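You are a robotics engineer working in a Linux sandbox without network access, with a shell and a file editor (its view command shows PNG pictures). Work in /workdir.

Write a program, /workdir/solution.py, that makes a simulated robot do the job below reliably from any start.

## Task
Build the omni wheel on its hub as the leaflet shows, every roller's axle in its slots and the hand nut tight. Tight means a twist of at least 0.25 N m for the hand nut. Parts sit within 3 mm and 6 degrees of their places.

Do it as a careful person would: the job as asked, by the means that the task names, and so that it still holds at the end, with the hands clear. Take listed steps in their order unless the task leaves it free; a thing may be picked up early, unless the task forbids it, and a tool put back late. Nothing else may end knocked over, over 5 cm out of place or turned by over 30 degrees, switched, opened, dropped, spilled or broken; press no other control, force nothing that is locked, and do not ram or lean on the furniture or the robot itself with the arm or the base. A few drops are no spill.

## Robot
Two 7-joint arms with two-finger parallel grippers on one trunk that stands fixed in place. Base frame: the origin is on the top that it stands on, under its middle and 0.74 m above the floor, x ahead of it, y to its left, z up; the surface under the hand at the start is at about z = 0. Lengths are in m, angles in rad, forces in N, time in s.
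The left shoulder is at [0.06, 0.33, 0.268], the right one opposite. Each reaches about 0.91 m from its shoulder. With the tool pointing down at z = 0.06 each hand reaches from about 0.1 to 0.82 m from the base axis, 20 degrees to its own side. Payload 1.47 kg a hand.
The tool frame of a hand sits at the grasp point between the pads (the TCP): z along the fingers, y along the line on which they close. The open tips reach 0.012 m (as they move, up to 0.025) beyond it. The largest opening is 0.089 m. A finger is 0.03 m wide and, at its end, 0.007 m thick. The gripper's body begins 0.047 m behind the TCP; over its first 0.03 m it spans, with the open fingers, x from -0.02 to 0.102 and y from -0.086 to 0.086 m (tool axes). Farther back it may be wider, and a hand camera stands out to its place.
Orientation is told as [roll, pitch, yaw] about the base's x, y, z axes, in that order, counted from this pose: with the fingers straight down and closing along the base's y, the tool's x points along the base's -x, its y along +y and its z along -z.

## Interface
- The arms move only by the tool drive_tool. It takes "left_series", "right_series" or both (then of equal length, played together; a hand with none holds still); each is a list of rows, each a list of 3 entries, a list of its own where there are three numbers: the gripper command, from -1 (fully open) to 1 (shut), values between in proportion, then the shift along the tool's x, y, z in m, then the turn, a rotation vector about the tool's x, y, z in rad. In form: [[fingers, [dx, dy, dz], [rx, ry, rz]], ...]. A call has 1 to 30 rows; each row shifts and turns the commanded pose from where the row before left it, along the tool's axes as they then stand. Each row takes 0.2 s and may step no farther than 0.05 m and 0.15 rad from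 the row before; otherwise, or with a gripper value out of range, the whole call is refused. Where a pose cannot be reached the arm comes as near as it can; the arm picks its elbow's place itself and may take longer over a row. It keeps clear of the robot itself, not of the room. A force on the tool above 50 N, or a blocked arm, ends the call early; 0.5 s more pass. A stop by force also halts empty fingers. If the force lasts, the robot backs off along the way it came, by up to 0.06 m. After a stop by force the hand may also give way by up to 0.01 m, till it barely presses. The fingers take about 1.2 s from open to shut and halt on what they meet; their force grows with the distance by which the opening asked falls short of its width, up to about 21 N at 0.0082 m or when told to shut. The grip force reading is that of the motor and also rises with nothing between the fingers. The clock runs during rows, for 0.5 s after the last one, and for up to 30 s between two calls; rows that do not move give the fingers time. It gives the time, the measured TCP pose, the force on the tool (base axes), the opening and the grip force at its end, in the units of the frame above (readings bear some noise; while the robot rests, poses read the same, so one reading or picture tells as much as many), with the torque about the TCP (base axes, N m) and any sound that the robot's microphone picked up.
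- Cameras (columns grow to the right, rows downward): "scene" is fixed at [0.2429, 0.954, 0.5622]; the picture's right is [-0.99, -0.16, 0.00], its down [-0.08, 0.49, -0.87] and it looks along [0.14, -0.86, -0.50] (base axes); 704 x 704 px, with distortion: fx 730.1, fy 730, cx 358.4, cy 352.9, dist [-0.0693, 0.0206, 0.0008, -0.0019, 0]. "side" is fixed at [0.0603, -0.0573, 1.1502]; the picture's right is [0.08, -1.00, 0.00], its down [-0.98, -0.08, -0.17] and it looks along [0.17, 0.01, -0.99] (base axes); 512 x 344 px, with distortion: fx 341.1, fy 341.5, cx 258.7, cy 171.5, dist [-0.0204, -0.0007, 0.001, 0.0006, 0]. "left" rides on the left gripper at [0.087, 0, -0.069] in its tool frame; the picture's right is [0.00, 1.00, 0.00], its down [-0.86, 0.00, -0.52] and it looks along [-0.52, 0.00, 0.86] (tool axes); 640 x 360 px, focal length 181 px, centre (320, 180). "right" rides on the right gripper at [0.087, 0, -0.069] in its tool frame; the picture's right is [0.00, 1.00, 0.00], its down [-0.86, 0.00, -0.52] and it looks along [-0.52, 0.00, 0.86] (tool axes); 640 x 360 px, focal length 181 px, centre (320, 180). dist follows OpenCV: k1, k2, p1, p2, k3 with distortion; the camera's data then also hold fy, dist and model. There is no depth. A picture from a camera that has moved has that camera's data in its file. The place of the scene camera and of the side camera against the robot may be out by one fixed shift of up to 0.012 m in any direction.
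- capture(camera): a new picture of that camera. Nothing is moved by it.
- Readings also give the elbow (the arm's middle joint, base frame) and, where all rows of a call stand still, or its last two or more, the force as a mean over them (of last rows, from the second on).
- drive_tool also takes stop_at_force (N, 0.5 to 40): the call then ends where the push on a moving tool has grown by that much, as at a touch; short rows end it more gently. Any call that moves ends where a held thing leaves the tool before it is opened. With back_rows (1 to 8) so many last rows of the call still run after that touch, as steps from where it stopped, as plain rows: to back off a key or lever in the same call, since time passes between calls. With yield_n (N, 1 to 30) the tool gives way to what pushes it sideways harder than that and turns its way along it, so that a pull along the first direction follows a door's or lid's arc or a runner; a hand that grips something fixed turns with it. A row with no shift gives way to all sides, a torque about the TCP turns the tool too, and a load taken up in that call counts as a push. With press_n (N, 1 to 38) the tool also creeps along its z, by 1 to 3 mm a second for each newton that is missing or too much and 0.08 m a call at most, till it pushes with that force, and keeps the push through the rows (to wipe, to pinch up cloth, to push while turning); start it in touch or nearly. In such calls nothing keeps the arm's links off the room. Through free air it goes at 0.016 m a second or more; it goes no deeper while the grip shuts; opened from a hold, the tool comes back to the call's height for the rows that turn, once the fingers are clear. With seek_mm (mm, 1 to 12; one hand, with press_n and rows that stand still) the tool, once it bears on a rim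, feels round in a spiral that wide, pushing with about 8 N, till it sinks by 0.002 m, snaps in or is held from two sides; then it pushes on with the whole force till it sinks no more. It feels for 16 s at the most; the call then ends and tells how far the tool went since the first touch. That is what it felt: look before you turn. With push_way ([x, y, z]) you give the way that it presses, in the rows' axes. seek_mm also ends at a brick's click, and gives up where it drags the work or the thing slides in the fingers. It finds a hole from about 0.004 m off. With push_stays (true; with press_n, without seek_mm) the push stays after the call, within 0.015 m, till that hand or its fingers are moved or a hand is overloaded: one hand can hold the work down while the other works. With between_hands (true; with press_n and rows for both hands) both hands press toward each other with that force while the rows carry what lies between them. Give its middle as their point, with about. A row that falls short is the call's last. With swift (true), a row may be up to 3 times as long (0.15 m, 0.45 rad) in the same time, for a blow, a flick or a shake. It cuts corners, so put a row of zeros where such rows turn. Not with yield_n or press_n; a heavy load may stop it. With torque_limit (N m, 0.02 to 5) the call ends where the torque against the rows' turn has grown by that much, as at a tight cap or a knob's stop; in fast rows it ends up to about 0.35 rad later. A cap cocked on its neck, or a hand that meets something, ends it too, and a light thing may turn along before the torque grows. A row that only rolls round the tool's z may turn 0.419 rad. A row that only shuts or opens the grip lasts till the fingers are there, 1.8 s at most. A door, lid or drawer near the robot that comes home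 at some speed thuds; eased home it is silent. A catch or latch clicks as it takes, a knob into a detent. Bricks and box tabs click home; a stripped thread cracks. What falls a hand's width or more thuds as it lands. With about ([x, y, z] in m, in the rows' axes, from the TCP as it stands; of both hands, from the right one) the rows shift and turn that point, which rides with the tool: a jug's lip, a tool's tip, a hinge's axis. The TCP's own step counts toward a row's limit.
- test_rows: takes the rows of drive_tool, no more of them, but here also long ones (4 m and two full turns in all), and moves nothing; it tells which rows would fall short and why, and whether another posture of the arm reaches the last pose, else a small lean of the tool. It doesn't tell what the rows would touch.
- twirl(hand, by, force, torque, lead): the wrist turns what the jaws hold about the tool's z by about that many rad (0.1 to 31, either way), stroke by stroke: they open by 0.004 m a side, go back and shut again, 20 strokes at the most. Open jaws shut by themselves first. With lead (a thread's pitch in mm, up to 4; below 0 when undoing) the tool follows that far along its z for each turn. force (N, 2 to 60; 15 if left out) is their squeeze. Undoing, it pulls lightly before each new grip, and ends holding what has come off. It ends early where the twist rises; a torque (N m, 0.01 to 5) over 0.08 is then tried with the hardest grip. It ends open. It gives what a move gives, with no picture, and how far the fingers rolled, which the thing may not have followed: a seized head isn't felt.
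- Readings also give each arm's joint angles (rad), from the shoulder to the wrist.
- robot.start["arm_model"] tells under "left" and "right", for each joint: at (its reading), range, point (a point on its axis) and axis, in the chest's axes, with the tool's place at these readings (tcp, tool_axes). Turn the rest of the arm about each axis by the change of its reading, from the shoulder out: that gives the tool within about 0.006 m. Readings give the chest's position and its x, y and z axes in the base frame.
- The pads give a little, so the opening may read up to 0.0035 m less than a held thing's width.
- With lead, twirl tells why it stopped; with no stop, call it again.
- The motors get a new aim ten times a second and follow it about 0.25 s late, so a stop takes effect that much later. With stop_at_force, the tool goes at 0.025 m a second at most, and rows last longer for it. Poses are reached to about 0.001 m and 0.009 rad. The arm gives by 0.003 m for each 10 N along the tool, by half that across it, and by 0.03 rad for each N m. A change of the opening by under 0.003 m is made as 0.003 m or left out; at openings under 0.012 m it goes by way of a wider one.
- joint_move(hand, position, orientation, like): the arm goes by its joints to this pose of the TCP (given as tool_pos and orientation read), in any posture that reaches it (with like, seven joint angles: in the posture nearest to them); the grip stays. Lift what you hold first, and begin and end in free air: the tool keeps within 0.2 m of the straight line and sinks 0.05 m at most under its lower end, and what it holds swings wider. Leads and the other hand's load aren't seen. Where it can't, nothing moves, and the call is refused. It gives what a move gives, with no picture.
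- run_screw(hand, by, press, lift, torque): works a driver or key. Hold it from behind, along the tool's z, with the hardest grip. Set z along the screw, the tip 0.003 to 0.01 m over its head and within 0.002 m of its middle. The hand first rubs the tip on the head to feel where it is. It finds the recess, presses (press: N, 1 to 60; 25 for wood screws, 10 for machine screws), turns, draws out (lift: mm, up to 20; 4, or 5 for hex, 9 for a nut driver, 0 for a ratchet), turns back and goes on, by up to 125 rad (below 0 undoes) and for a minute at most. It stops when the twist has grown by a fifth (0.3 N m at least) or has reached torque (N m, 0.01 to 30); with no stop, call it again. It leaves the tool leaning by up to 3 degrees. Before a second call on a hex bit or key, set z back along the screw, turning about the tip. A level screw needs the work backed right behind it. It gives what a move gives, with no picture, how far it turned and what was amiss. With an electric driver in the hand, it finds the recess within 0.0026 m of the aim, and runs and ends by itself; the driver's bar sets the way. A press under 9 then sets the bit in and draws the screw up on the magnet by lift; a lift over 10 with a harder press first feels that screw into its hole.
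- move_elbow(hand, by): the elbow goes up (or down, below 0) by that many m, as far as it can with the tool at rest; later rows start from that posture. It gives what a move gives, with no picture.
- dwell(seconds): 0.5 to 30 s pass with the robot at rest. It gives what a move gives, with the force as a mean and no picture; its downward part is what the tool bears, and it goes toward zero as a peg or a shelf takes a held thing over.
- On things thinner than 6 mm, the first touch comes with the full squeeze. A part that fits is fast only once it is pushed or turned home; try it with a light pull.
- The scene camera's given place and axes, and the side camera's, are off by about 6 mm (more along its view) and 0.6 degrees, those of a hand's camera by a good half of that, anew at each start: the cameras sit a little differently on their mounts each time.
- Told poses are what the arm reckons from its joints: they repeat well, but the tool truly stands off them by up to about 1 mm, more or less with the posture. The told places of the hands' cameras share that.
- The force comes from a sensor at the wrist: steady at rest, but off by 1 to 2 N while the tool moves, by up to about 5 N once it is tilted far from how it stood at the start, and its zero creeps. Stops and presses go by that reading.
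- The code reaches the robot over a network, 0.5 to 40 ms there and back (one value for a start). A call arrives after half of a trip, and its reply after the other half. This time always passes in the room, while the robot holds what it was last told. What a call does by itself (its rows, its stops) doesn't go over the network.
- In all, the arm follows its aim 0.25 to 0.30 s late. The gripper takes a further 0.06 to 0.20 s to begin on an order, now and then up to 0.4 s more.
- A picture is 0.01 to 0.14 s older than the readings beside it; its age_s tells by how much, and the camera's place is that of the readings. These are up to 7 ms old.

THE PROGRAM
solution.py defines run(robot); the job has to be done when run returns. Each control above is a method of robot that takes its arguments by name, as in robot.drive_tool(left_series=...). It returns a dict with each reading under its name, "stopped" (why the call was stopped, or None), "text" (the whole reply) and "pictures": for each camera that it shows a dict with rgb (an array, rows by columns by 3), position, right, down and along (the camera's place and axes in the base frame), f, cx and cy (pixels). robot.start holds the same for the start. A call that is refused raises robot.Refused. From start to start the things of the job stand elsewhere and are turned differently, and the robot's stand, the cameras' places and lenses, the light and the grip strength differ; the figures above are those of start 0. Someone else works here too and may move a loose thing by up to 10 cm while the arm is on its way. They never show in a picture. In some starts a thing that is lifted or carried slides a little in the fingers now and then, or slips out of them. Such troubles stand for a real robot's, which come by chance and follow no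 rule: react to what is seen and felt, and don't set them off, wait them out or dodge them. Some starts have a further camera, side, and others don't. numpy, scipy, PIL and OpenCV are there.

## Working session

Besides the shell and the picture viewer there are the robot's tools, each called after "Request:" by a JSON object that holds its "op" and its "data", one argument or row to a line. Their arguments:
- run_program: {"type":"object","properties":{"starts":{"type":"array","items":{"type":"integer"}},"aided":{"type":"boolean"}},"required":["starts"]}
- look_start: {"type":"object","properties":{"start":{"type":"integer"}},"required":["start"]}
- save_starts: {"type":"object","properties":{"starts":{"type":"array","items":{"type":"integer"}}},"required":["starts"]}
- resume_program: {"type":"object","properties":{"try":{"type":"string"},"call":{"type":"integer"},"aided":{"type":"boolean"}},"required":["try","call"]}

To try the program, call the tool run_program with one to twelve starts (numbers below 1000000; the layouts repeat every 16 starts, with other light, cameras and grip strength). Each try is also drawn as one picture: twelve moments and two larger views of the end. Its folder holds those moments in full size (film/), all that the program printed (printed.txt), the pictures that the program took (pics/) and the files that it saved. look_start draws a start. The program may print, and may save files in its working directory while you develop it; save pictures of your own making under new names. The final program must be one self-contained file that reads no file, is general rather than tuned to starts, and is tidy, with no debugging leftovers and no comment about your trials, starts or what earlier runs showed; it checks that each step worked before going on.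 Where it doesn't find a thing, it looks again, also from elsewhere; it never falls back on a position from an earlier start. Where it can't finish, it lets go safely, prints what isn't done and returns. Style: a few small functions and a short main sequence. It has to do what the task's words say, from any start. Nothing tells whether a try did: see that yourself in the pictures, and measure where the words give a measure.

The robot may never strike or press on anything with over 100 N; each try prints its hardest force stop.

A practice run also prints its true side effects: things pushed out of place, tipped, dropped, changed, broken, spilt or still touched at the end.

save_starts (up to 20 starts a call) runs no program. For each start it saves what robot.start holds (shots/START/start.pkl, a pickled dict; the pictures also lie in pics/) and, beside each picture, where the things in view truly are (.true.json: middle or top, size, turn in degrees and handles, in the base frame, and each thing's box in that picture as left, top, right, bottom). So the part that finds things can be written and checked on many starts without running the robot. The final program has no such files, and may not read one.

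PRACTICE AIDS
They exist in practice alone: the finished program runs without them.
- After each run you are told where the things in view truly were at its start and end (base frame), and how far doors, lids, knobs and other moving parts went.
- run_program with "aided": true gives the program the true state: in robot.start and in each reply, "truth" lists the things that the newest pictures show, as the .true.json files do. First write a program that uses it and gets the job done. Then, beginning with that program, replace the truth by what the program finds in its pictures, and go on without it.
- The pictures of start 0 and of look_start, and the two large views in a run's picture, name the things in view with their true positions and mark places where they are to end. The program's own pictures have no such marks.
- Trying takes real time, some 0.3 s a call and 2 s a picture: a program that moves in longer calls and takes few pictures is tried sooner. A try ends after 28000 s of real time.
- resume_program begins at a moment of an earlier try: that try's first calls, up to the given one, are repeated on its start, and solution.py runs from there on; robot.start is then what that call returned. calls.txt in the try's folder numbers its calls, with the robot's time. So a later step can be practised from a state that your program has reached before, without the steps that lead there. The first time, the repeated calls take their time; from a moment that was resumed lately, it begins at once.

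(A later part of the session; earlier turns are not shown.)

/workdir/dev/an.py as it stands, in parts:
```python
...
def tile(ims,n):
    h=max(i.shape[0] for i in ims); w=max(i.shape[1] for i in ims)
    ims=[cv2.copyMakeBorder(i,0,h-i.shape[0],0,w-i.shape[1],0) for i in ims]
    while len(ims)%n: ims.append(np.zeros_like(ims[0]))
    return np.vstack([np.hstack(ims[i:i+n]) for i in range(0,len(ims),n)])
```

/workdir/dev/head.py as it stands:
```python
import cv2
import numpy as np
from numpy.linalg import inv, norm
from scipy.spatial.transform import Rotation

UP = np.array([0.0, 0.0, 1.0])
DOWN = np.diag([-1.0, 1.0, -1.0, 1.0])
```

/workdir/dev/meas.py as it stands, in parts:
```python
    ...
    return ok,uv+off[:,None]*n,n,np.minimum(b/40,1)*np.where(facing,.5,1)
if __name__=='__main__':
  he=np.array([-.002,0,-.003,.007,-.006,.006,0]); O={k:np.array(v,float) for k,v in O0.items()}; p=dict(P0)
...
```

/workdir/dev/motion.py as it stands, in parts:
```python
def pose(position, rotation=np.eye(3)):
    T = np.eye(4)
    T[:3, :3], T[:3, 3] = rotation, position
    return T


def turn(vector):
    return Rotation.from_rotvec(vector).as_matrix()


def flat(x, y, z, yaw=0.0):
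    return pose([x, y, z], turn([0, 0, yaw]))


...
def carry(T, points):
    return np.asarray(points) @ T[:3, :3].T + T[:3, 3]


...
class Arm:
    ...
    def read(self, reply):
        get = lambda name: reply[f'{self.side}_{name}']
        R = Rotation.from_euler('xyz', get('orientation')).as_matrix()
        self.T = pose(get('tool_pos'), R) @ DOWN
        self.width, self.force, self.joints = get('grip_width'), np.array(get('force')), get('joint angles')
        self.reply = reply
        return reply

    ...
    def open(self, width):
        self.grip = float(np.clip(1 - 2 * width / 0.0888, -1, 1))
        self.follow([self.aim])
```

Request:
{"op": "run_program", "data": {
  "starts": [16,18,21,23,24,25,26,27,28,29,30,31],
  "aided": true
}}

```text
start 16: the program ran to its end; ended at 64 s after 36 calls; force stops 0; side effects: none; picture: runs/010_start16/film.png
truly, at the start (base frame, m): lower spider middle [0.248, 0.155, 0.005], turned -129.0 degrees; double spider middle [0.493, 0.187, 0.013], turned -102.0 degrees; top spider middle [0.447, 0.426, 0.008], turned 20.0 degrees; wheel roller middle [0.368, -0.372, 0.014], turned 8.0 degrees; wheel roller middle [0.56, -0.302, 0.014], turned -79.0 degrees; wheel roller middle [0.156, -0.087, 0.014], turned -47.0 degrees; wheel roller middle [0.22, 0.012, 0.014], turned -13.0 degrees; wheel roller middle [0.267, -0.105, 0.014], turned 104.0 degrees; wheel roller middle [0.495, -0.132, 0.014], turned 104.0 degrees; wheel roller middle [0.129, -0.211, 0.014], turned -94.0 degrees; wheel roller middle [0.484, -0.056, 0.014], turned -101.0 degrees; thick washer middle [0.442, 0.036, 0.005], turned 97.0 degrees; hand nut middle [0.573, -0.225, 0.009], turned 71.0 degrees; wheel hub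 middle [0.295, 0.0, 0.062], turned -90.0 degrees; wheel leaflet middle [0.687, 0.069, 0.133], turned -91.0 degrees
truly, at the end (base frame, m): lower spider middle [0.248, 0.155, 0.005], turned -129.0 degrees; double spider middle [0.493, 0.187, 0.013], turned -102.0 degrees; top spider middle [0.447, 0.426, 0.008], turned 20.0 degrees; wheel roller middle [0.368, -0.372, 0.014], turned 8.0 degrees; wheel roller middle [0.56, -0.302, 0.014], turned -79.0 degrees; wheel roller middle [0.156, -0.087, 0.014], turned -47.0 degrees; wheel roller middle [0.22, 0.012, 0.014], turned -13.0 degrees; wheel roller middle [0.267, -0.105, 0.014], turned 104.0 degrees; wheel roller middle [0.495, -0.132, 0.014], turned 104.0 degrees; wheel roller middle [0.129, -0.211, 0.014], turned -94.0 degrees; wheel roller middle [0.484, -0.056, 0.014], turned -101.0 degrees; thick washer middle [0.442, 0.036, 0.005], turned 97.0 degrees; hand nut middle [0.573, -0.225, 0.009], turned 71.0 degrees; tennis ball middle [0.27, 0.31, 0.037], turned 88.0 degrees; small green dish middle [0.27, 0.31, 0.01], turned -92.0 degrees
{'pic': 28.77484107017517, 'go': 60.32904052734375} 64.4

start 18: the program ran to its end; ended at 59 s after 36 calls; force stops 0; side effects: none; picture: runs/010_start18/film.png
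truly, at the start (base frame, m): lower spider middle [0.128, 0.158, 0.005], turned 141.0 degrees; double spider middle [0.413, 0.159, 0.013], turned -99.0 degrees; top spider middle [0.439, 0.414, 0.008], turned -99.0 degrees; wheel roller middle [0.195, -0.11, 0.014], turned 55.0 degrees; wheel roller middle [0.114, -0.229, 0.014], turned 125.0 degrees; wheel roller middle [0.543, -0.255, 0.014], turned -99.0 degrees; wheel roller middle [0.4, -0.283, 0.018], turned 171.0 degrees; wheel roller middle [0.239, -0.037, 0.014], turned 120.0 degrees; wheel roller middle [0.246, -0.379, 0.014], turned -122.0 degrees; wheel roller middle [0.561, -0.052, 0.014], turned -157.0 degrees; wheel roller middle [0.352, -0.02, 0.014], turned -82.0 degrees; thick washer middle [0.42, 0.034, 0.005], turned 166.0 degrees; hand nut middle [0.551, 0.199, 0.009], turned -36.0 degrees; wheel hub middle [0.295, 0.05, 0.062], turned -90.0 degrees; tennis ball middle [0.289, 0.368, 0.037], turned 112.0 degrees; small green dish middle [0.289, 0.368, 0.01], turned -68.0 degrees
truly, at the end (base frame, m): lower spider middle [0.128, 0.158, 0.005], turned 141.0 degrees; double spider middle [0.413, 0.159, 0.013], turned -99.0 degrees; top spider middle [0.439, 0.414, 0.008], turned -99.0 degrees; wheel roller middle [0.195, -0.11, 0.014], turned 55.0 degrees; wheel roller middle [0.114, -0.229, 0.014], turned 125.0 degrees; wheel roller middle [0.543, -0.255, 0.014], turned -99.0 degrees; wheel roller middle [0.4, -0.283, 0.018], turned 171.0 degrees; wheel roller middle [0.239, -0.037, 0.014], turned 120.0 degrees; wheel roller middle [0.246, -0.379, 0.014], turned -122.0 degrees; wheel roller middle [0.561, -0.052, 0.014], turned -157.0 degrees; wheel roller middle [0.352, -0.02, 0.014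], turned -82.0 degrees; thick washer middle [0.42, 0.034, 0.005], turned 166.0 degrees; hand nut middle [0.551, 0.199, 0.009], turned -36.0 degrees; tennis ball middle [0.289, 0.368, 0.037], turned 112.0 degrees; small green dish middle [0.289, 0.368, 0.01], turned -68.0 degrees
{'pic': 30.42498779296875, 'go': 55.561279296875} 58.6

start 21: the program ran to its end; ended at 64 s after 36 calls; force stops 0; side effects: none; picture: runs/010_start21/film.png
truly, at the start (base frame, m): lower spider middle [0.213, 0.176, 0.005], turned 145.0 degrees; double spider middle [0.445, 0.164, 0.013], turned -175.0 degrees; top spider middle [0.433, 0.332, 0.008], turned 144.0 degrees; wheel roller middle [0.396, 0.051, 0.014], turned 173.0 degrees; wheel roller middle [0.461, -0.177, 0.015], turned -90.0 degrees; wheel roller middle [0.28, -0.377, 0.014], turned -166.0 degrees; wheel roller middle [0.177, -0.268, 0.014], turned -172.0 degrees; wheel roller middle [0.466, 0.048, 0.014], turned -139.0 degrees; wheel roller middle [0.464, -0.365, 0.014], turned -60.0 degrees; wheel roller middle [0.198, -0.06, 0.014], turned -136.0 degrees; wheel roller middle [0.363, -0.183, 0.018], turned 174.0 degrees; thick washer middle [0.502, -0.258, 0.005], turned 121.0 degrees; hand nut middle [0.505, -0.065, 0.009], turned -23.0 degrees; wheel hub middle [0.295, 0.05, 0.062], turned -90.0 degrees; wheel leaflet middle [0.678, 0.065, 0.133], turned -91.0 degrees; tennis ball middle [0.255, 0.336, 0.037], turned 93.0 degrees
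truly, at the end (base frame, m): lower spider middle [0.213, 0.176, 0.005], turned 145.0 degrees; double spider middle [0.445, 0.164, 0.013], turned -175.0 degrees; top spider middle [0.433, 0.332, 0.008], turned 144.0 degrees; wheel roller middle [0.396, 0.051, 0.014], turned 173.0 degrees; wheel roller middle [0.461, -0.177, 0.015], turned -90.0 degrees; wheel roller middle [0.28, -0.377, 0.014], turned -166.0 degrees; wheel roller middle [0.177, -0.268, 0.014], turned -172.0 degrees; wheel roller middle [0.466, 0.048, 0.014], turned -139.0 degrees; wheel roller middle [0.464, -0.365, 0.014], turned -60.0 degrees; wheel roller middle [0.198, -0.06, 0.014], turned -136.0 degrees; wheel roller middle [0.363, -0.183, 0.018], turned 174.0 degrees; thick washer middle [0.502, -0.258, 0.005], turned 121.0 degrees; hand nut middle [0.505, -0.065, 0.009], turned -23.0 degrees; tennis ball middle [0.255, 0.336, 0.037], turned 93.0 degrees; small green dish middle [0.255, 0.336, 0.01], turned -87.0 degrees
{'pic': 23.819379806518555, 'go': 58.651843547821045} 63.9

start 23: the program ran to its end; ended at 62 s after 36 calls; force stops 0; side effects: none; picture: runs/010_start23/film.png
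truly, at the start (base frame, m): lower spider middle [0.222, 0.222, 0.005], turned 69.0 degrees; double spider middle [0.383, 0.219, 0.013], turned -84.0 degrees; top spider middle [0.523, 0.445, 0.008], turned 70.0 degrees; wheel roller middle [0.405, -0.306, 0.017], turned -166.0 degrees; wheel roller middle [0.151, 0.002, 0.014], turned -45.0 degrees; wheel roller middle [0.179, -0.244, 0.014], turned 129.0 degrees; wheel roller middle [0.537, -0.118, 0.014], turned -94.0 degrees; wheel roller middle [0.426, 0.052, 0.014], turned -25.0 degrees; wheel roller middle [0.145, -0.154, 0.014], turned 172.0 degrees; wheel roller middle [0.562, -0.302, 0.014], turned 48.0 degrees; wheel roller middle [0.418, -0.371, 0.014], turned -76.0 degrees; thick washer middle [0.559, -0.219, 0.005], turned 6.0 degrees; hand nut middle [0.499, 0.027, 0.009], turned 86.0 degrees; wheel hub middle [0.295, 0.05, 0.062], turned -90.0 degrees; wheel leaflet middle [0.69, 0.088, 0.133], turned -91.0 degrees
truly, at the end (base frame, m): lower spider middle [0.222, 0.222, 0.005], turned 69.0 degrees; double spider middle [0.383, 0.219, 0.013], turned -84.0 degrees; top spider middle [0.523, 0.445, 0.008], turned 70.0 degrees; wheel roller middle [0.405, -0.306, 0.017], turned -166.0 degrees; wheel roller middle [0.151, 0.002, 0.014], turned -45.0 degrees; wheel roller middle [0.179, -0.244, 0.014], turned 129.0 degrees; wheel roller middle [0.537, -0.118, 0.014], turned -94.0 degrees; wheel roller middle [0.426, 0.052, 0.014], turned -25.0 degrees; wheel roller middle [0.145, -0.154, 0.014], turned 172.0 degrees; wheel roller middle [0.562, -0.302, 0.014], turned 48.0 degrees; wheel roller middle [0.418, -0.371, 0.014], turned -76.0 degrees; thick washer middle [0.559, -0.219, 0.005],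 turned 6.0 degrees; hand nut middle [0.499, 0.027, 0.009], turned 86.0 degrees; tennis ball middle [0.231, 0.388, 0.037], turned 97.0 degrees; small green dish middle [0.231, 0.388, 0.01], turned -83.0 degrees
{'pic': 27.905856370925903, 'go': 56.68333435058594} 61.6

start 24: the program ran to its end; ended at 65 s after 36 calls; force stops 0; side effects: none; picture: runs/010_start24/film.png
truly, at the start (base frame, m): lower spider middle [0.409, 0.147, 0.005], turned -10.0 degrees; double spider middle [0.432, 0.307, 0.013], turned -84.0 degrees; top spider middle [0.438, 0.47, 0.008], turned 5.0 degrees; wheel roller middle [0.287, 0.265, 0.014], turned 53.0 degrees; wheel roller middle [0.242, -0.352, 0.014], turned -156.0 degrees; wheel roller middle [0.344, -0.32, 0.014], turned -144.0 degrees; wheel roller middle [0.375, 0.029, 0.014], turned 127.0 degrees; wheel roller middle [0.402, 0.098, 0.015], turned 98.0 degrees; wheel roller middle [0.186, -0.041, 0.014], turned -99.0 degrees; wheel roller middle [0.452, -0.22, 0.014], turned 91.0 degrees; wheel roller middle [0.229, -0.265, 0.014], turned -133.0 degrees; thick washer middle [0.098, -0.053, 0.005], turned -28.0 degrees; hand nut middle [0.465, -0.156, 0.009], turned -75.0 degrees; wheel hub middle [0.245, 0.1, 0.062], turned -90.0 degrees; wheel leaflet middle [0.638, 0.047, 0.133], turned -85.0 degrees; tennis ball middle [0.219, 0.381, 0.037], turned 61.0 degrees
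truly, at the end (base frame, m): lower spider middle [0.409, 0.147, 0.005], turned -10.0 degrees; double spider middle [0.432, 0.307, 0.013], turned -84.0 degrees; top spider middle [0.438, 0.47, 0.008], turned 5.0 degrees; wheel roller middle [0.287, 0.265, 0.014], turned 53.0 degrees; wheel roller middle [0.242, -0.352, 0.014], turned -156.0 degrees; wheel roller middle [0.344, -0.32, 0.014], turned -144.0 degrees; wheel roller middle [0.375, 0.029, 0.014], turned 127.0 degrees; wheel roller middle [0.402, 0.098, 0.015], turned 98.0 degrees; wheel roller middle [0.186, -0.041, 0.014], turned -99.0 degrees; wheel roller middle [0.452, -0.22, 0.014], turned 91.0 degrees; wheel roller middle [0.229, -0.265, 0.014], turned -133.0 degrees; thick washer middle [0.098, -0.053, 0.005], turned -28.0 degrees; hand nut middle [0.465, -0.156, 0.009], turned -75.0 degrees; tennis ball middle [0.219, 0.381, 0.037], turned 61.0 degrees; small green dish middle [0.219, 0.381, 0.01], turned -119.0 degrees
{'pic': 24.258092880249023, 'go': 58.30857229232788} 65.0

start 25: the program ran to its end; ended at 64 s after 36 calls; force stops 0; side effects: none; picture: runs/010_start25/film.png
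truly, at the start (base frame, m): lower spider middle [0.24, 0.16, 0.005], turned 3.0 degrees; double spider middle [0.417, 0.243, 0.013], turned -59.0 degrees; top spider middle [0.416, 0.475, 0.008], turned -160.0 degrees; wheel roller middle [0.142, -0.253, 0.014], turned -147.0 degrees; wheel roller middle [0.479, 0.107, 0.014], turned 98.0 degrees; wheel roller middle [0.555, -0.241, 0.014], turned 102.0 degrees; wheel roller middle [0.545, -0.151, 0.014], turned -132.0 degrees; wheel roller middle [0.433, 0.022, 0.014], turned 55.0 degrees; wheel roller middle [0.143, -0.052, 0.014], turned -41.0 degrees; wheel roller middle [0.254, -0.048, 0.014], turned -135.0 degrees; wheel roller middle [0.544, 0.034, 0.014], turned 92.0 degrees; thick washer middle [0.19, 0.046, 0.005], turned 132.0 degrees; hand nut middle [0.306, -0.38, 0.009], turned -47.0 degrees; wheel hub middle [0.295, 0.05, 0.062], turned -90.0 degrees; wheel leaflet middle [0.698, 0.023, 0.133], turned -89.0 degrees
truly, at the end (base frame, m): lower spider middle [0.24, 0.16, 0.005], turned 3.0 degrees; double spider middle [0.417, 0.243, 0.013], turned -59.0 degrees; top spider middle [0.416, 0.475, 0.008], turned -160.0 degrees; wheel roller middle [0.142, -0.253, 0.014], turned -147.0 degrees; wheel roller middle [0.479, 0.107, 0.014], turned 98.0 degrees; wheel roller middle [0.555, -0.241, 0.014], turned 102.0 degrees; wheel roller middle [0.545, -0.151, 0.014], turned -132.0 degrees; wheel roller middle [0.433, 0.022, 0.014], turned 55.0 degrees; wheel roller middle [0.143, -0.052, 0.014], turned -41.0 degrees; wheel roller middle [0.254, -0.048, 0.014], turned -135.0 degrees; wheel roller middle [0.544, 0.034, 0.014], turned 92.0 degrees; thick washer middle [0.19, 0.046, 0.005], turned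 132.0 degrees; hand nut middle [0.306, -0.38, 0.009], turned -47.0 degrees; tennis ball middle [0.253, 0.349, 0.037], turned 60.0 degrees; small green dish middle [0.253, 0.349, 0.01], turned -120.0 degrees
{'pic': 25.166096448898315, 'go': 56.89910912513733} 64.0

start 26: the program ran to its end; ended at 64 s after 36 calls; force stops 0; side effects: none; picture: runs/010_start26/film.png
truly, at the start (base frame, m): lower spider middle [0.192, 0.171, 0.005], turned -100.0 degrees; double spider middle [0.443, 0.123, 0.013], turned -103.0 degrees; top spider middle [0.412, 0.411, 0.008], turned 161.0 degrees; wheel roller middle [0.231, -0.056, 0.014], turned 99.0 degrees; wheel roller middle [0.17, 0.012, 0.014], turned -58.0 degrees; wheel roller middle [0.408, -0.4, 0.014], turned -82.0 degrees; wheel roller middle [0.314, -0.353, 0.014], turned -150.0 degrees; wheel roller middle [0.218, -0.128, 0.014], turned 77.0 degrees; wheel roller middle [0.444, 0.0, 0.014], turned -92.0 degrees; wheel roller middle [0.544, -0.181, 0.014], turned 153.0 degrees; wheel roller middle [0.145, -0.193, 0.014], turned 29.0 degrees; thick washer middle [0.314, 0.131, 0.005], turned -84.0 degrees; hand nut middle [0.52, -0.017, 0.009], turned 36.0 degrees; wheel hub middle [0.295, 0.05, 0.062], turned -90.0 degrees; wheel leaflet middle [0.696, 0.049, 0.133], turned -89.0 degrees
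truly, at the end (base frame, m): lower spider middle [0.192, 0.171, 0.005], turned -100.0 degrees; double spider middle [0.443, 0.123, 0.013], turned -103.0 degrees; top spider middle [0.412, 0.411, 0.008], turned 161.0 degrees; wheel roller middle [0.231, -0.056, 0.014], turned 99.0 degrees; wheel roller middle [0.17, 0.012, 0.014], turned -58.0 degrees; wheel roller middle [0.408, -0.4, 0.014], turned -82.0 degrees; wheel roller middle [0.314, -0.353, 0.014], turned -150.0 degrees; wheel roller middle [0.218, -0.128, 0.014], turned 77.0 degrees; wheel roller middle [0.444, 0.0, 0.014], turned -92.0 degrees; wheel roller middle [0.544, -0.181, 0.014], turned 153.0 degrees; wheel roller middle [0.145, -0.193, 0.014], turned 29.0 degrees; thick washer middle [0.314, 0.131, 0.005], turned -84.0 degrees; hand nut middle [0.52, -0.017, 0.009], turned 36.0 degrees; tennis ball middle [0.225, 0.404, 0.037], turned 58.0 degrees; small green dish middle [0.225, 0.404, 0.01], turned -122.0 degrees
{'pic': 30.311081171035767, 'go': 66.96818709373474} 63.6

start 27: the program ran to its end; ended at 63 s after 36 calls; force stops 0; side effects: none; picture: runs/010_start27/film.png
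truly, at the start (base frame, m): lower spider middle [0.17, 0.048, 0.005], turned -116.0 degrees; double spider middle [0.454, 0.126, 0.013], turned 67.0 degrees; top spider middle [0.504, 0.328, 0.008], turned 103.0 degrees; wheel roller middle [0.163, -0.03, 0.014], turned -101.0 degrees; wheel roller middle [0.172, -0.234, 0.014], turned -90.0 degrees; wheel roller middle [0.383, -0.126, 0.015], turned -64.0 degrees; wheel roller middle [0.227, -0.475, 0.014], turned 9.0 degrees; wheel roller middle [0.154, -0.09, 0.014], turned 120.0 degrees; wheel roller middle [0.431, -0.457, 0.014], turned -85.0 degrees; wheel roller middle [0.47, -0.167, 0.014], turned -12.0 degrees; wheel roller middle [0.413, -0.013, 0.014], turned 161.0 degrees; thick washer middle [0.511, -0.038, 0.005], turned -127.0 degrees; hand nut middle [0.498, -0.31, 0.009], turned -104.0 degrees; wheel hub middle [0.295, -0.05, 0.062], turned -90.0 degrees; wheel leaflet middle [0.687, -0.109, 0.133], turned -85.0 degrees
truly, at the end (base frame, m): lower spider middle [0.17, 0.048, 0.005], turned -116.0 degrees; double spider middle [0.454, 0.126, 0.013], turned 67.0 degrees; top spider middle [0.504, 0.328, 0.008], turned 103.0 degrees; wheel roller middle [0.163, -0.03, 0.014], turned -101.0 degrees; wheel roller middle [0.172, -0.234, 0.014], turned -90.0 degrees; wheel roller middle [0.383, -0.126, 0.015], turned -64.0 degrees; wheel roller middle [0.227, -0.475, 0.014], turned 9.0 degrees; wheel roller middle [0.154, -0.09, 0.014], turned 120.0 degrees; wheel roller middle [0.431, -0.457, 0.014], turned -85.0 degrees; wheel roller middle [0.47, -0.167, 0.014], turned -12.0 degrees; wheel roller middle [0.413, -0.013, 0.014], turned 161.0 degrees; thick washer middle [0.511, -0.038, 0.005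], turned -127.0 degrees; hand nut middle [0.498, -0.31, 0.009], turned -104.0 degrees
{'pic': 27.160244703292847, 'go': 64.7420346736908} 62.6

start 28: the program ran to its end; ended at 63 s after 36 calls; force stops 0; side effects: none; picture: runs/010_start28/film.png
truly, at the start (base frame, m): lower spider middle [0.123, 0.188, 0.005], turned 122.0 degrees; double spider middle [0.414, 0.319, 0.013], turned -86.0 degrees; top spider middle [0.455, 0.492, 0.008], turned 123.0 degrees; wheel roller middle [0.293, 0.278, 0.014], turned 62.0 degrees; wheel roller middle [0.536, 0.054, 0.014], turned 153.0 degrees; wheel roller middle [0.502, -0.043, 0.014], turned -131.0 degrees; wheel roller middle [0.58, -0.117, 0.014], turned 124.0 degrees; wheel roller middle [0.237, -0.278, 0.014], turned 1.0 degrees; wheel roller middle [0.238, 0.036, 0.014], turned 89.0 degrees; wheel roller middle [0.492, -0.167, 0.014], turned 58.0 degrees; wheel roller middle [0.439, 0.072, 0.014], turned 48.0 degrees; thick washer middle [0.5, 0.14, 0.005], turned -88.0 degrees; hand nut middle [0.433, 0.161, 0.009], turned 68.0 degrees; wheel hub middle [0.295, 0.15, 0.062], turned -90.0 degrees; wheel leaflet middle [0.703, 0.191, 0.133], turned -92.0 degrees; tennis ball middle [0.159, 0.446, 0.037], turned 92.0 degrees
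truly, at the end (base frame, m): lower spider middle [0.123, 0.188, 0.005], turned 122.0 degrees; double spider middle [0.414, 0.319, 0.013], turned -86.0 degrees; top spider middle [0.455, 0.492, 0.008], turned 123.0 degrees; wheel roller middle [0.293, 0.278, 0.014], turned 62.0 degrees; wheel roller middle [0.536, 0.054, 0.014], turned 153.0 degrees; wheel roller middle [0.502, -0.043, 0.014], turned -131.0 degrees; wheel roller middle [0.58, -0.117, 0.014], turned 124.0 degrees; wheel roller middle [0.237, -0.278, 0.014], turned 1.0 degrees; wheel roller middle [0.238, 0.036, 0.014], turned 89.0 degrees; wheel roller middle [0.492, -0.167, 0.014], turned 58.0 degrees; wheel roller middle [0.439, 0.072, 0.014], turned 48.0 degrees; thick washer middle [0.5, 0.14, 0.005], turned -88.0 degrees; hand nut middle [0.433, 0.161, 0.009], turned 68.0 degrees; tennis ball middle [0.159, 0.446, 0.037], turned 92.0 degrees; small green dish middle [0.159, 0.446, 0.01], turned -88.0 degrees
{'pic': 23.658515691757202, 'go': 58.86282014846802} 62.8

start 29: the program ran to its end; ended at 64 s after 36 calls; force stops 0; side effects: none; picture: runs/010_start29/film.png
truly, at the start (base frame, m): lower spider middle [0.151, 0.147, 0.005], turned 24.0 degrees; double spider middle [0.485, 0.089, 0.013], turned -148.0 degrees; top spider middle [0.409, 0.285, 0.008], turned 88.0 degrees; wheel roller middle [0.337, 0.074, 0.014], turned -4.0 degrees; wheel roller middle [0.509, -0.303, 0.014], turned 82.0 degrees; wheel roller middle [0.425, -0.06, 0.014], turned -32.0 degrees; wheel roller middle [0.165, -0.154, 0.014], turned -30.0 degrees; wheel roller middle [0.269, -0.287, 0.015], turned -80.0 degrees; wheel roller middle [0.233, -0.15, 0.014], turned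 171.0 degrees; wheel roller middle [0.3, -0.512, 0.014], turned 122.0 degrees; wheel roller middle [0.346, -0.285, 0.018], turned 104.0 degrees; thick washer middle [0.206, -0.029, 0.005], turned 80.0 degrees; hand nut middle [0.286, 0.16, 0.009], turned -7.0 degrees; wheel hub middle [0.295, -0.05, 0.062], turned -90.0 degrees; wheel leaflet middle [0.695, -0.022, 0.133], turned -87.0 degrees; tennis ball middle [0.215, 0.289, 0.037], turned 97.0 degrees
truly, at the end (base frame, m): lower spider middle [0.151, 0.147, 0.005], turned 24.0 degrees; double spider middle [0.485, 0.089, 0.013], turned -148.0 degrees; top spider middle [0.409, 0.285, 0.008], turned 88.0 degrees; wheel roller middle [0.337, 0.074, 0.014], turned -4.0 degrees; wheel roller middle [0.509, -0.303, 0.014], turned 82.0 degrees; wheel roller middle [0.425, -0.06, 0.014], turned -32.0 degrees; wheel roller middle [0.165, -0.154, 0.014], turned -30.0 degrees; wheel roller middle [0.269, -0.287, 0.015], turned -80.0 degrees; wheel roller middle [0.233, -0.15, 0.014], turned 171.0 degrees; wheel roller middle [0.3, -0.512, 0.014], turned 122.0 degrees; wheel roller middle [0.346, -0.285, 0.018], turned 104.0 degrees; thick washer middle [0.206, -0.029, 0.005], turned 80.0 degrees; hand nut middle [0.286, 0.16, 0.009], turned -7.0 degrees; tennis ball middle [0.215, 0.289, 0.037], turned 97.0 degrees; small green dish middle [0.215, 0.289, 0.01], turned -83.0 degrees
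{'pic': 27.374321937561035, 'go': 65.31710648536682} 63.6

start 30: the program ran to its end; ended at 61 s after 36 calls; force stops 0; side effects: none; picture: runs/010_start30/film.png
truly, at the start (base frame, m): lower spider middle [0.284, 0.244, 0.005], turned 16.0 degrees; double spider middle [0.459, 0.248, 0.013], turned -103.0 degrees; top spider middle [0.455, 0.441, 0.008], turned -36.0 degrees; wheel roller middle [0.29, -0.007, 0.015], turned -19.0 degrees; wheel roller middle [0.156, 0.088, 0.014], turned -95.0 degrees; wheel roller middle [0.223, -0.112, 0.014], turned -71.0 degrees; wheel roller middle [0.363, -0.022, 0.018], turned 77.0 degrees; wheel roller middle [0.474, 0.114, 0.014], turned 162.0 degrees; wheel roller middle [0.505, -0.078, 0.014], turned 103.0 degrees; wheel roller middle [0.123, -0.229, 0.014], turned -5.0 degrees; wheel roller middle [0.463, -0.21, 0.014], turned -10.0 degrees; thick washer middle [0.502, 0.037, 0.005], turned 101.0 degrees; hand nut middle [0.393, 0.054, 0.009], turned 154.0 degrees; wheel hub middle [0.295, 0.1, 0.062], turned -90.0 degrees; wheel leaflet middle [0.676, 0.063, 0.133], turned -88.0 degrees; tennis ball middle [0.188, 0.436, 0.037], turned 76.0 degrees
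truly, at the end (base frame, m): lower spider middle [0.284, 0.244, 0.005], turned 16.0 degrees; double spider middle [0.459, 0.248, 0.013], turned -103.0 degrees; top spider middle [0.455, 0.441, 0.008], turned -36.0 degrees; wheel roller middle [0.29, -0.007, 0.015], turned -19.0 degrees; wheel roller middle [0.156, 0.088, 0.014], turned -95.0 degrees; wheel roller middle [0.223, -0.112, 0.014], turned -71.0 degrees; wheel roller middle [0.363, -0.022, 0.018], turned 77.0 degrees; wheel roller middle [0.474, 0.114, 0.014], turned 162.0 degrees; wheel roller middle [0.505, -0.078, 0.014], turned 103.0 degrees; wheel roller middle [0.123, -0.229, 0.014], turned -5.0 degrees; wheel roller middle [0.463, -0.21, 0.014], turned -10.0 degrees; thick washer middle [0.502, 0.037, 0.005], turned 101.0 degrees; hand nut middle [0.393, 0.054, 0.009], turned 154.0 degrees; tennis ball middle [0.188, 0.436, 0.037], turned 76.0 degrees; small green dish middle [0.188, 0.436, 0.01], turned -104.0 degrees
left short [0.28 0.58 0.28] 0.0030331501776205607 [0.202, -0.763, -0.778, 2.321, -0.513, 1.436, -0.885]
{'pic': 28.48911213874817, 'go': 56.67210412025452} 61.0

start 31: the program ran to its end; ended at 63 s after 36 calls; force stops 0; side effects: none; picture: runs/010_start31/film.png
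truly, at the start (base frame, m): lower spider middle [0.153, 0.196, 0.005], turned -142.0 degrees; double spider middle [0.428, 0.239, 0.013], turned 159.0 degrees; top spider middle [0.405, 0.42, 0.008], turned 148.0 degrees; wheel roller middle [0.567, -0.236, 0.014], turned 130.0 degrees; wheel roller middle [0.368, -0.023, 0.014], turned 19.0 degrees; wheel roller middle [0.12, -0.091, 0.014], turned -140.0 degrees; wheel roller middle [0.179, -0.007, 0.014], turned 84.0 degrees; wheel roller middle [0.448, -0.049, 0.014], turned 15.0 degrees; wheel roller middle [0.202, -0.222, 0.014], turned 156.0 degrees; wheel roller middle [0.295, -0.377, 0.014], turned -48.0 degrees; wheel roller middle [0.314, -0.125, 0.018], turned -72.0 degrees; thick washer middle [0.554, 0.096, 0.005], turned 120.0 degrees; hand nut middle [0.384, 0.081, 0.009], turned -114.0 degrees; wheel hub middle [0.295, 0.05, 0.062], turned -90.0 degrees; wheel leaflet middle [0.703, 0.068, 0.133], turned -91.0 degrees; tennis ball middle [0.196, 0.411, 0.037], turned 72.0 degrees
truly, at the end (base frame, m): lower spider middle [0.153, 0.196, 0.005], turned -142.0 degrees; double spider middle [0.428, 0.239, 0.013], turned 159.0 degrees; top spider middle [0.405, 0.42, 0.008], turned 148.0 degrees; wheel roller middle [0.567, -0.236, 0.014], turned 130.0 degrees; wheel roller middle [0.368, -0.023, 0.014], turned 19.0 degrees; wheel roller middle [0.12, -0.091, 0.014], turned -140.0 degrees; wheel roller middle [0.179, -0.007, 0.014], turned 84.0 degrees; wheel roller middle [0.448, -0.049, 0.014], turned 15.0 degrees; wheel roller middle [0.202, -0.222, 0.014], turned 156.0 degrees; wheel roller middle [0.295, -0.377, 0.014], turned -48.0 degrees; wheel roller middle [0.314, -0.125, 0.018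], turned -72.0 degrees; thick washer middle [0.554, 0.096, 0.005], turned 120.0 degrees; hand nut middle [0.384, 0.081, 0.009], turned -114.0 degrees; tennis ball middle [0.196, 0.411, 0.037], turned 72.0 degrees; small green dish middle [0.196, 0.411, 0.01], turned -108.0 degrees
{'pic': 29.991735219955444, 'go': 58.5681095123291} 62.9
```

```bash
cd /workdir
python3 -c "
import sys; sys.path.insert(0,'dev')
from an import *
S,tr=pickle.load(open('runs/009_start20/shots.pkl','rb'))
cv2.imwrite('v/a.png',tile([S[i][3]['rgb'][...,::-1] for i in (0,1,2,3,8,9,10,11,4,5,14,15)],3))
"
```

```text
(no output)
```

View /workdir/v/a.png

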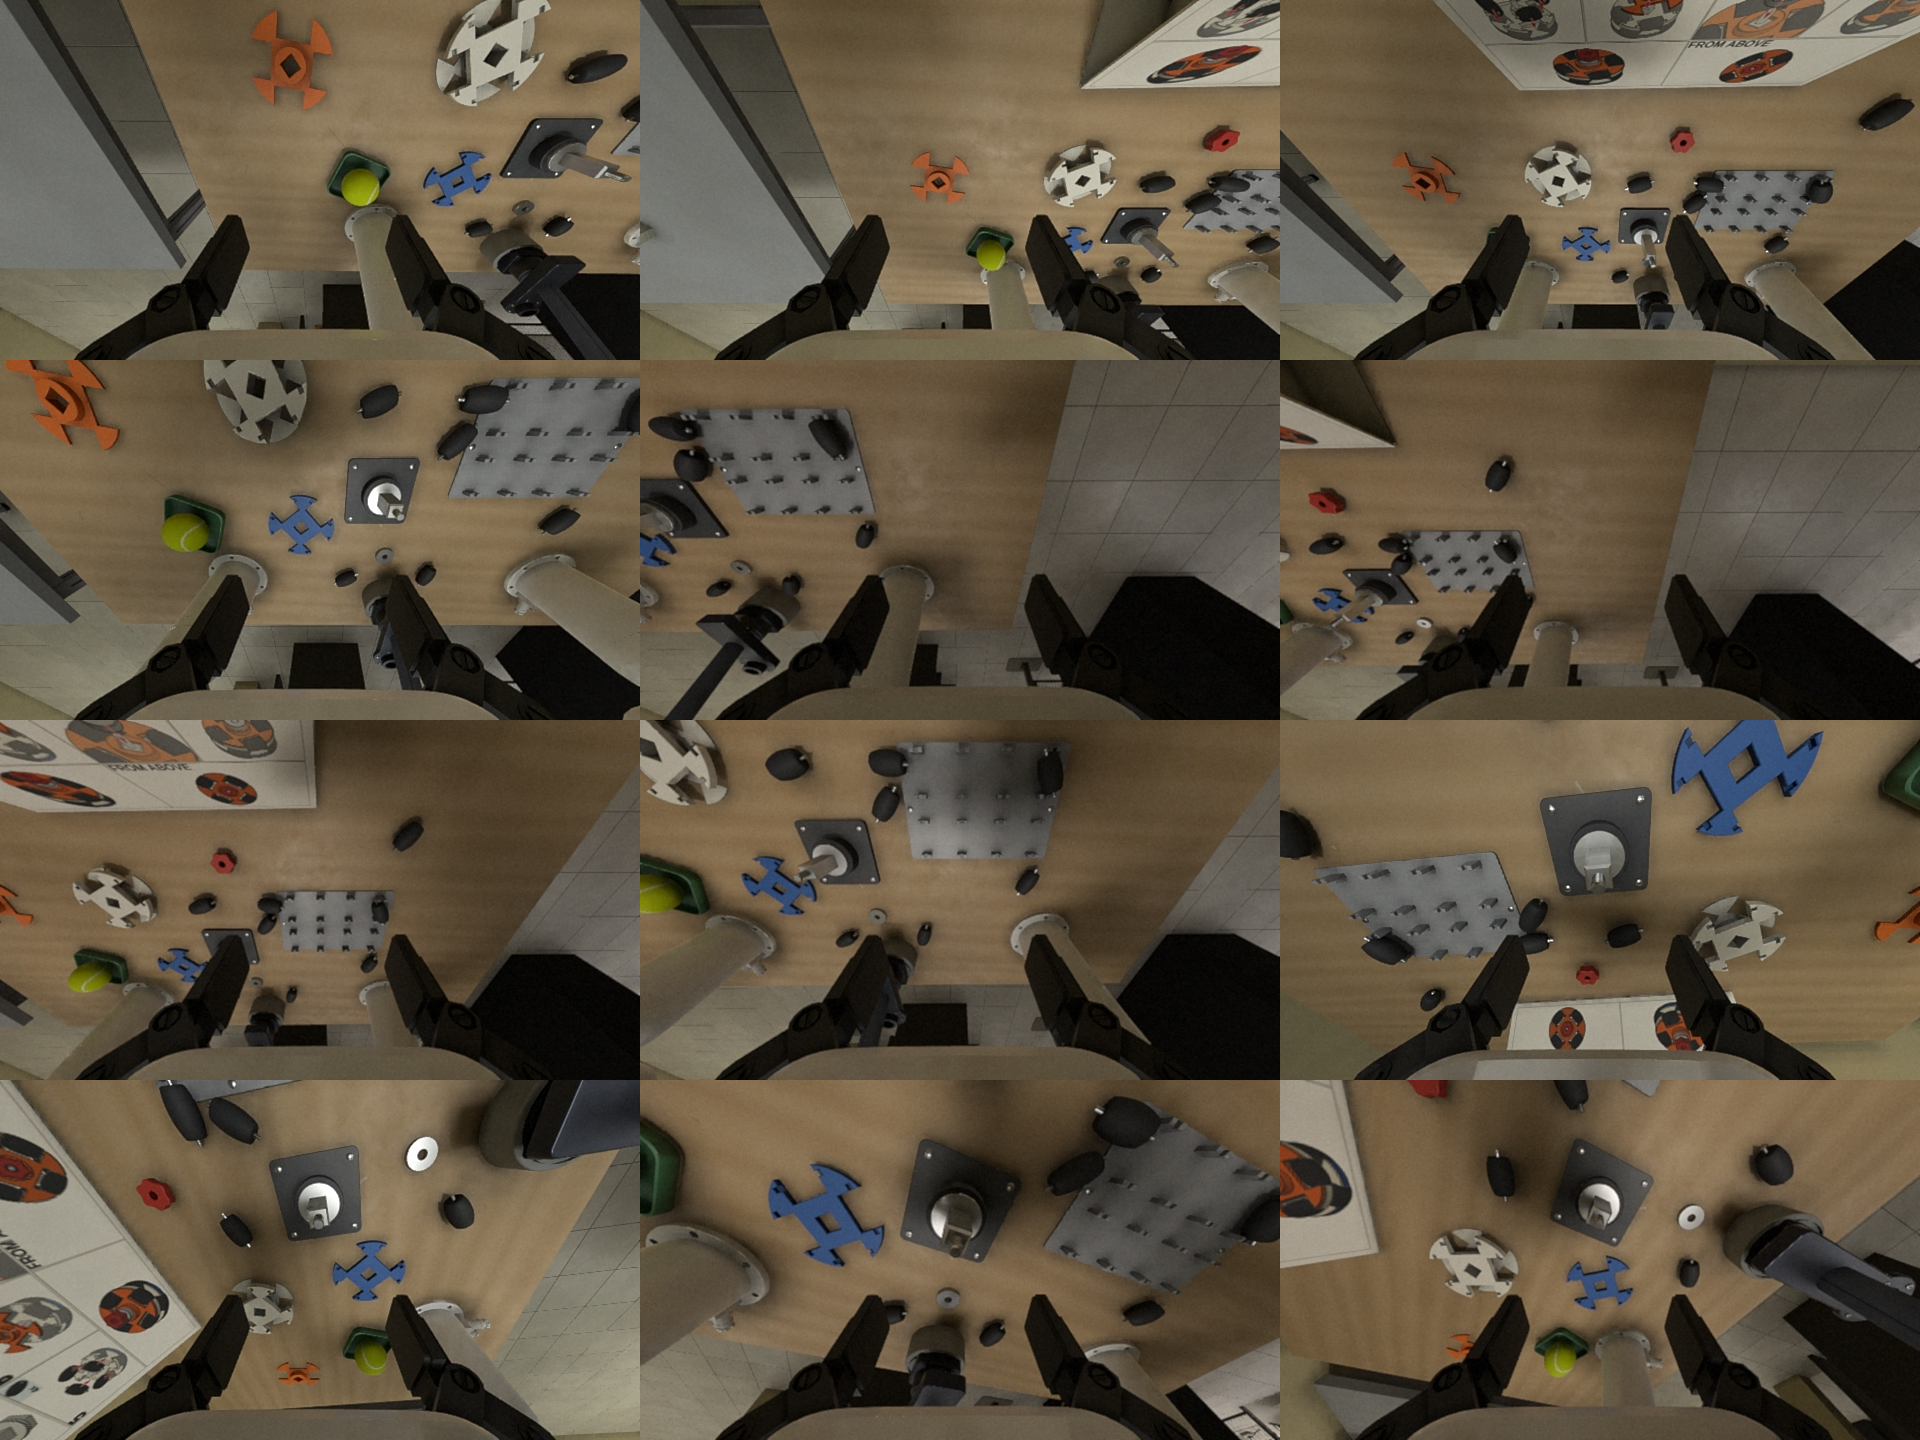

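```bash
cd /workdir && cat > dev/fit.py <<'EOF'
import cv2, pickle, glob, numpy as np
exec(open('dev/head.py').read()); exec(open('dev/motion.py').read())
np.set_printoptions(suppress=True, precision=2, linewidth=200)
DARK, LIGHT, PALE, WARM, RED = np.array([[-1, 0, 0], [0, 0, 1], [-1, 0, 1], [1, 0, -1], [1, -1, 0]], float)

def edges(points, z, wall, tint, spacing=0.003):
    """Samples along a chain of points that has the material on its left."""
    points = np.asarray(points, float)
    along = np.r_[0, np.cumsum(norm(np.diff(points, axis=0), axis=1))]
    n = max(2, int(along[-1] / spacing))
    at = lambda s: np.c_[np.interp(s, along, points[:, 0]), np.interp(s, along, points[:, 1]), np.full(n, z)]
    s = (np.arange(n) + 0.5) * along[-1] / n
    out = np.cross(at(s + 1e-4) - at(s - 1e-4), UP)
    return np.c_[at(s), out / norm(out, axis=1)[:, None], np.full(n, wall), np.tile(tint, (n, 1))]

def arc(radius, start=0.0, end=2 * np.pi):
    a = np.linspace(start, end, 121)
    return np.c_[radius * np.cos(a), radius * np.sin(a)]

def fourfold(E, phase=0.0):
    turns = [turn([0, 0, phase + k * np.pi / 2]).T for k in range(4)]
    return np.vstack([np.c_[E[:, :3] @ R, E[:, 3:6] @ R, E[:, 6:]] for R in turns])

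class View:
    def __init__(self, picture, arm):
        self.arm, self.tool = arm, arm.T
        self.told = pose(picture['position'], np.array([picture[k] for k in ('right', 'down', 'along')]).T)
        self.f, self.centre = picture['f'], np.array([picture['cx'], picture['cy']]) - 0.5
        self.rgb = cv2.GaussianBlur(picture['rgb'].astype(np.float32), (0, 0), 0.6)
    @property
    def T(self): return self.told @ self.arm.mount
    def project(self, points):
        q = carry(inv(self.T), points)
        return q[..., :2] / np.maximum(q[..., 2:], 1e-3) * self.f + self.centre
    def sample(self, image, uv, mode=cv2.INTER_LINEAR):
        uv = uv.astype(np.float32)
        return cv2.remap(image, uv[..., 0], uv[..., 1], mode)

def prism_outline(E, T, view):
    P, N = carry(T, E[:, :3]), E[:, 3:6] @ T[:3, :3].T
    uv = view.project(P)
    d = view.project(P + 1e-4 * np.cross(T[:3, 2], N)) - uv
    n = np.c_[-d[:, 1], d[:, 0]] / norm(d, axis=1)[:, None]
    facing = np.sum((view.T[:3, 3] - P) * N, axis=1) > 0
    foot = P - E[:, 6:7] * T[:3, 2]
    return np.where(facing[:, None], foot, P), n, E[:, 7:]

def measure(outline, T, view, span):
    P, n, tint = outline(T, view)
    uv = view.project(P)
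    steps = np.arange(-span - 0.75, span + 0.76, 0.25)
    profile = np.einsum('ntc,nc->nt', view.sample(view.norm, uv[:, None] + steps[:, None] * n[:, None], cv2.INTER_CUBIC), tint)
    slope = profile[:, :-4] - profile[:, 4:]
    peaks = slope[:, 1:-1] * (slope[:, 1:-1] >= np.maximum(slope[:, :-2], slope[:, 2:]))
    k = np.argmax(peaks * np.exp(-0.5 * (steps[3:-3] / span) ** 2), axis=1)
    a, b, c = (slope[np.arange(len(k)), k + j] for j in range(3))
    offset = steps[3:-3][k] + 0.125 * (a - c) / np.minimum(a - 2 * b + c, -1e-6)
    seen = view.sample(view.open, uv[None])[0] > 0.99
    weight = np.clip(peaks[np.arange(len(k)), k] / 0.08 - 0.25, 0, 1)
    return P[seen], n[seen], offset[seen], weight[seen]

def twist(v): return pose(v[:3], turn(v[3:]))

def fit(outline, T, views, slack, spans=(5, 3, 2, 1.5, 1.5), mount_slack=(1e-7,) * 6):
    prior, total = np.diag(1 / np.r_[slack, mount_slack] ** 2), np.zeros(12)
    for span in spans:
        J, r, w = [], [], []
        for view in views:
            P, n, offset, weight = measure(outline, T, view, span)
            q = carry(inv(view.T), P)
            g = view.f / q[:, 2:] * np.c_[n, -np.sum(n * q[:, :2], axis=1) / q[:, 2]]
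            h = g @ view.T[:3, :3].T @ T[:3, :3]
            J.append(np.c_[h, np.cross(carry(inv(T), P), h), -g, -np.cross(q, g)])
            r.append(offset), w.append(weight)
        J, r, w, step = np.vstack(J), np.concatenate(r), np.concatenate(w), np.zeros(12)
        for _ in range(6):
            trust = w / (1 + ((r - J @ step) / (0.3 * span)) ** 2) / 0.5 ** 2
            step = np.linalg.solve((J.T * trust) @ J + prior, (J.T * trust) @ r - prior @ total)
        total += step
        T = T @ twist(step[:6])
        if mount_slack[0] > 1e-6: views[0].arm.mount = views[0].arm.mount @ twist(step[6:])
    res = r - J @ step
    return T, np.mean(w * (abs(res) < 1)) if len(w) else 0.0, np.median(abs(res[w > 0])) if w.any() else 9

class Stub: pass
def load(s):
    S, tr = pickle.load(open(glob.glob(f'runs/0*_start{s}/shots.pkl')[0], 'rb'))
    arms = {k: Stub() for k in ('left', 'right')}; V = []
    for k, a in arms.items(): a.mount = np.eye(4); a.side = k
    for tag, side, T, pic, j in S:
        arms[side].T = T; v = View(pic, arms[side]); v.tag = tag; v.raw = pic['rgb']; V.append(v)
        v.norm = v.rgb / np.median(v.rgb[:200, 160:480].reshape(-1, 3), axis=0)
        v.open = np.zeros((360, 640), np.float32); v.open[4:200, 4:-4] = 1; v.open[4:300, 265:375] = 1
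    u = {}
    for t in tr: u[t['name'], round(t['centre'][0], 2) if 'roller' in t['name'] else 0, round(t['centre'][1], 2) if 'roller' in t['name'] else 0] = t
    return arms, V, list(u.values())
def hubmodel(pw=.055, pz=.008, Rf=.025, zf=.036):
    return np.vstack([fourfold(edges([(pw, -.045), (pw, .045)], pz, pz, DARK)), edges(arc(Rf), zf, 0, LIGHT)])
def calib(arms, V, tr, E=None, verbose=False):
    E = hubmodel() if E is None else E
    hub = [t for t in tr if t['name'] == 'wheel hub'][0]['centre']; out = []
    for a in arms.values():
        a.mount = np.eye(4)
        T, sc, med = fit(lambda T, v: prism_outline(E, T, v), flat(hub[0], hub[1], 0), [v for v in V if v.arm is a and v.tag == 'hub'], (.01, .01, 1e-7, 1e-7, 1e-7, .1), (8, 6, 4, 3, 2, 1.5, 1.5), (.004,) * 3 + (.006,) * 3)
        a.hub = T; out.append(med)
        if verbose: print(a.side, (T[:2, 3] - hub[:2]) * 1000, round(T[1, 0] * 1000, 1), a.mount[:3, 3] * 1000, Rotation.from_matrix(a.mount[:3, :3]).as_rotvec() * 1000, round(sc, 2), round(med, 3))
    return out
if __name__ == '__main__':
    D = [load(s) for s in range(16, 32)]
    for d in D: calib(*d, verbose=True)
    for kw in [dict(), dict(pw=.0548), dict(pw=.0552), dict(pz=.007), dict(pz=.006), dict(pz=.009), dict(zf=.035), dict(zf=.037), dict(Rf=.0247), dict(Rf=.0253)]:
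        m = []; z = []
        for d in D:
            m += calib(*d, E=hubmodel(**kw)); z += [a.mount[:3, 3] * 1000 for a in d[0].values()]
        print(kw, np.mean(m).round(4), np.mean(z, 0))
EOF
time python3 dev/fit.py
```

```text
left [0.28 0.22] -1.4 [-0.13 -2.25  2.91] [5.68 1.95 2.05] 0.87 0.128
right [-0.27  0.05] 1.2 [-1.13 -0.24 -1.  ] [1.48 2.28 1.  ] 0.86 0.123
left [0.35 0.1 ] 4.8 [ 0.75  0.31 -4.9 ] [-9.87 -3.03 -1.24] 0.94 0.112
right [0.72 0.07] 1.1 [-0.08 -3.9   2.21] [ 1.23 -1.61  0.21] 0.94 0.151
left [-0.39  0.59] -8.2 [ 1.66 -0.38  4.15] [-2.48  2.6   2.57] 0.94 0.15
right [0.31 0.74] -3.1 [-0.66  1.    0.69] [-4.55 -0.98 -0.14] 0.87 0.167
left [-0.93  0.52] -0.8 [ 2.65  5.25 -4.87] [-3.86 -2.17 -1.63] 0.95 0.133
right [0.33 0.19] 3.0 [ 3.43 -1.07  4.52] [-2.17  1.21 -1.5 ] 0.92 0.127
left [-0.31  0.83] 1.4 [1.93 0.98 0.8 ] [ 3.76 -1.7  -0.65] 0.94 0.133
right [-0.62  0.5 ] 3.4 [ 2.53 -0.86  0.18] [-2.03 -0.3  -0.47] 0.91 0.129
left [0.63 0.21] 2.5 [-0.27  1.65 -1.85] [ 4.97 -4.23 -2.16] 0.95 0.171
right [ 0.57 -0.51] -3.2 [-1.15  0.07 -1.53] [3.08 2.39 2.03] 0.9 0.149
left [-0.34 -0.29] 2.7 [-0.69  1.3   0.13] [-3.6   3.02  2.16] 0.95 0.126
right [0.34 0.13] 0.4 [0.54 1.41 0.57] [ 5.27 -2.79  0.9 ] 0.88 0.182
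left [0.03 0.92] -1.3 [-2.77  1.95  4.1 ] [-1.34  2.98  1.81] 0.94 0.127
right [-0.11  0.47] 5.7 [-0.38 -0.39 -4.24] [-2.49 -6.08 -3.72] 0.89 0.137
left [-0.32  0.99] 3.2 [-2.73 -1.4  -3.65] [-6.79  1.44 -0.08] 0.94 0.128
right [0.15 0.5 ] -0.2 [ 0.18 -0.12  3.1 ] [1.63 3.02 1.36] 0.93 0.123
left [-0.62 -0.14] -1.9 [ 2.9  -0.39  1.58] [5.69 0.5  0.61] 0.92 0.141
right [-0.67 -0.02] -6.5 [ 1.18  2.61 -7.3 ] [-1.14 -6.93 -3.99] 0.93 0.135
left [-0.28  1.06] -0.2 [-3.38 -0.91  3.27] [-0.28 -2.43 -0.53] 0.93 0.172
right [0.5 0.2] -2.1 [-2.49  0.32 -3.7 ] [-4.18  0.09 -0.69] 0.92 0.165
left [ 0.19 -0.09] 1.5 [ 3.85 -0.67  6.06] [-0.37  3.51  2.13] 0.94 0.123
right [-0.25  0.05] 0.1 [-2.63 -1.09 -7.09] [ 3.88 -0.23  0.6 ] 0.92 0.129
left [ 0.8  -1.17] 0.1 [ 2.04  1.07 -2.5 ] [5.48 2.13 0.39] 0.95 0.147
right [-0.13  0.31] 4.9 [-1.51 -0.3  -1.87] [ 2.35 -4.09 -1.11] 0.94 0.151
left [-0.57  0.44] 6.1 [-0.2  -1.3   2.32] [-2.65  0.7  -0.37] 0.93 0.125
right [-0.02 -0.02] 1.3 [-0.21  0.32 -0.51] [-0.28  0.57  0.19] 0.94 0.139
left [-0.33 -0.12] -0.0 [ 1.71 -2.82  4.58] [-3.09 -0.17 -0.63] 0.94 0.165
right [-0.14  0.05] -5.7 [ 0.07 -0.16  1.57] [ 2.17 -3.26 -2.01] 0.94 0.125
left [ 0.14 -0.31] 2.3 [ 2.34  1.23 -0.21] [3.8  1.16 1.02] 0.87 0.16
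right [-0.9  -0.22] -4.6 [ 2.18 -0.55  5.53] [-7.11  4.11  3.38] 0.83 0.143
{} 0.1411 [0.3  0.02 0.1 ]
{'pw': 0.0548} 0.1448 [ 0.3  -0.14  0.84]
{'pw': 0.0552} 0.1418 [ 0.3   0.2  -0.64]
{'pz': 0.007} 0.1404 [ 0.31 -0.05  0.96]
{'pz': 0.006} 0.1496 [ 0.3  -0.16  1.84]
{'pz': 0.009} 0.1529 [ 0.29  0.16 -0.78]
{'zf': 0.035} 0.1536 [ 0.29 -0.35  0.09]
{'zf': 0.037} 0.141 [0.31 0.46 0.11]
{'Rf': 0.0247} 0.1545 [0.29 0.32 0.29]
{'Rf': 0.0253} 0.1525 [ 0.32 -0.14 -0.11]
real	0m7.514s
user	0m6.503s
sys	0m1.192s
```

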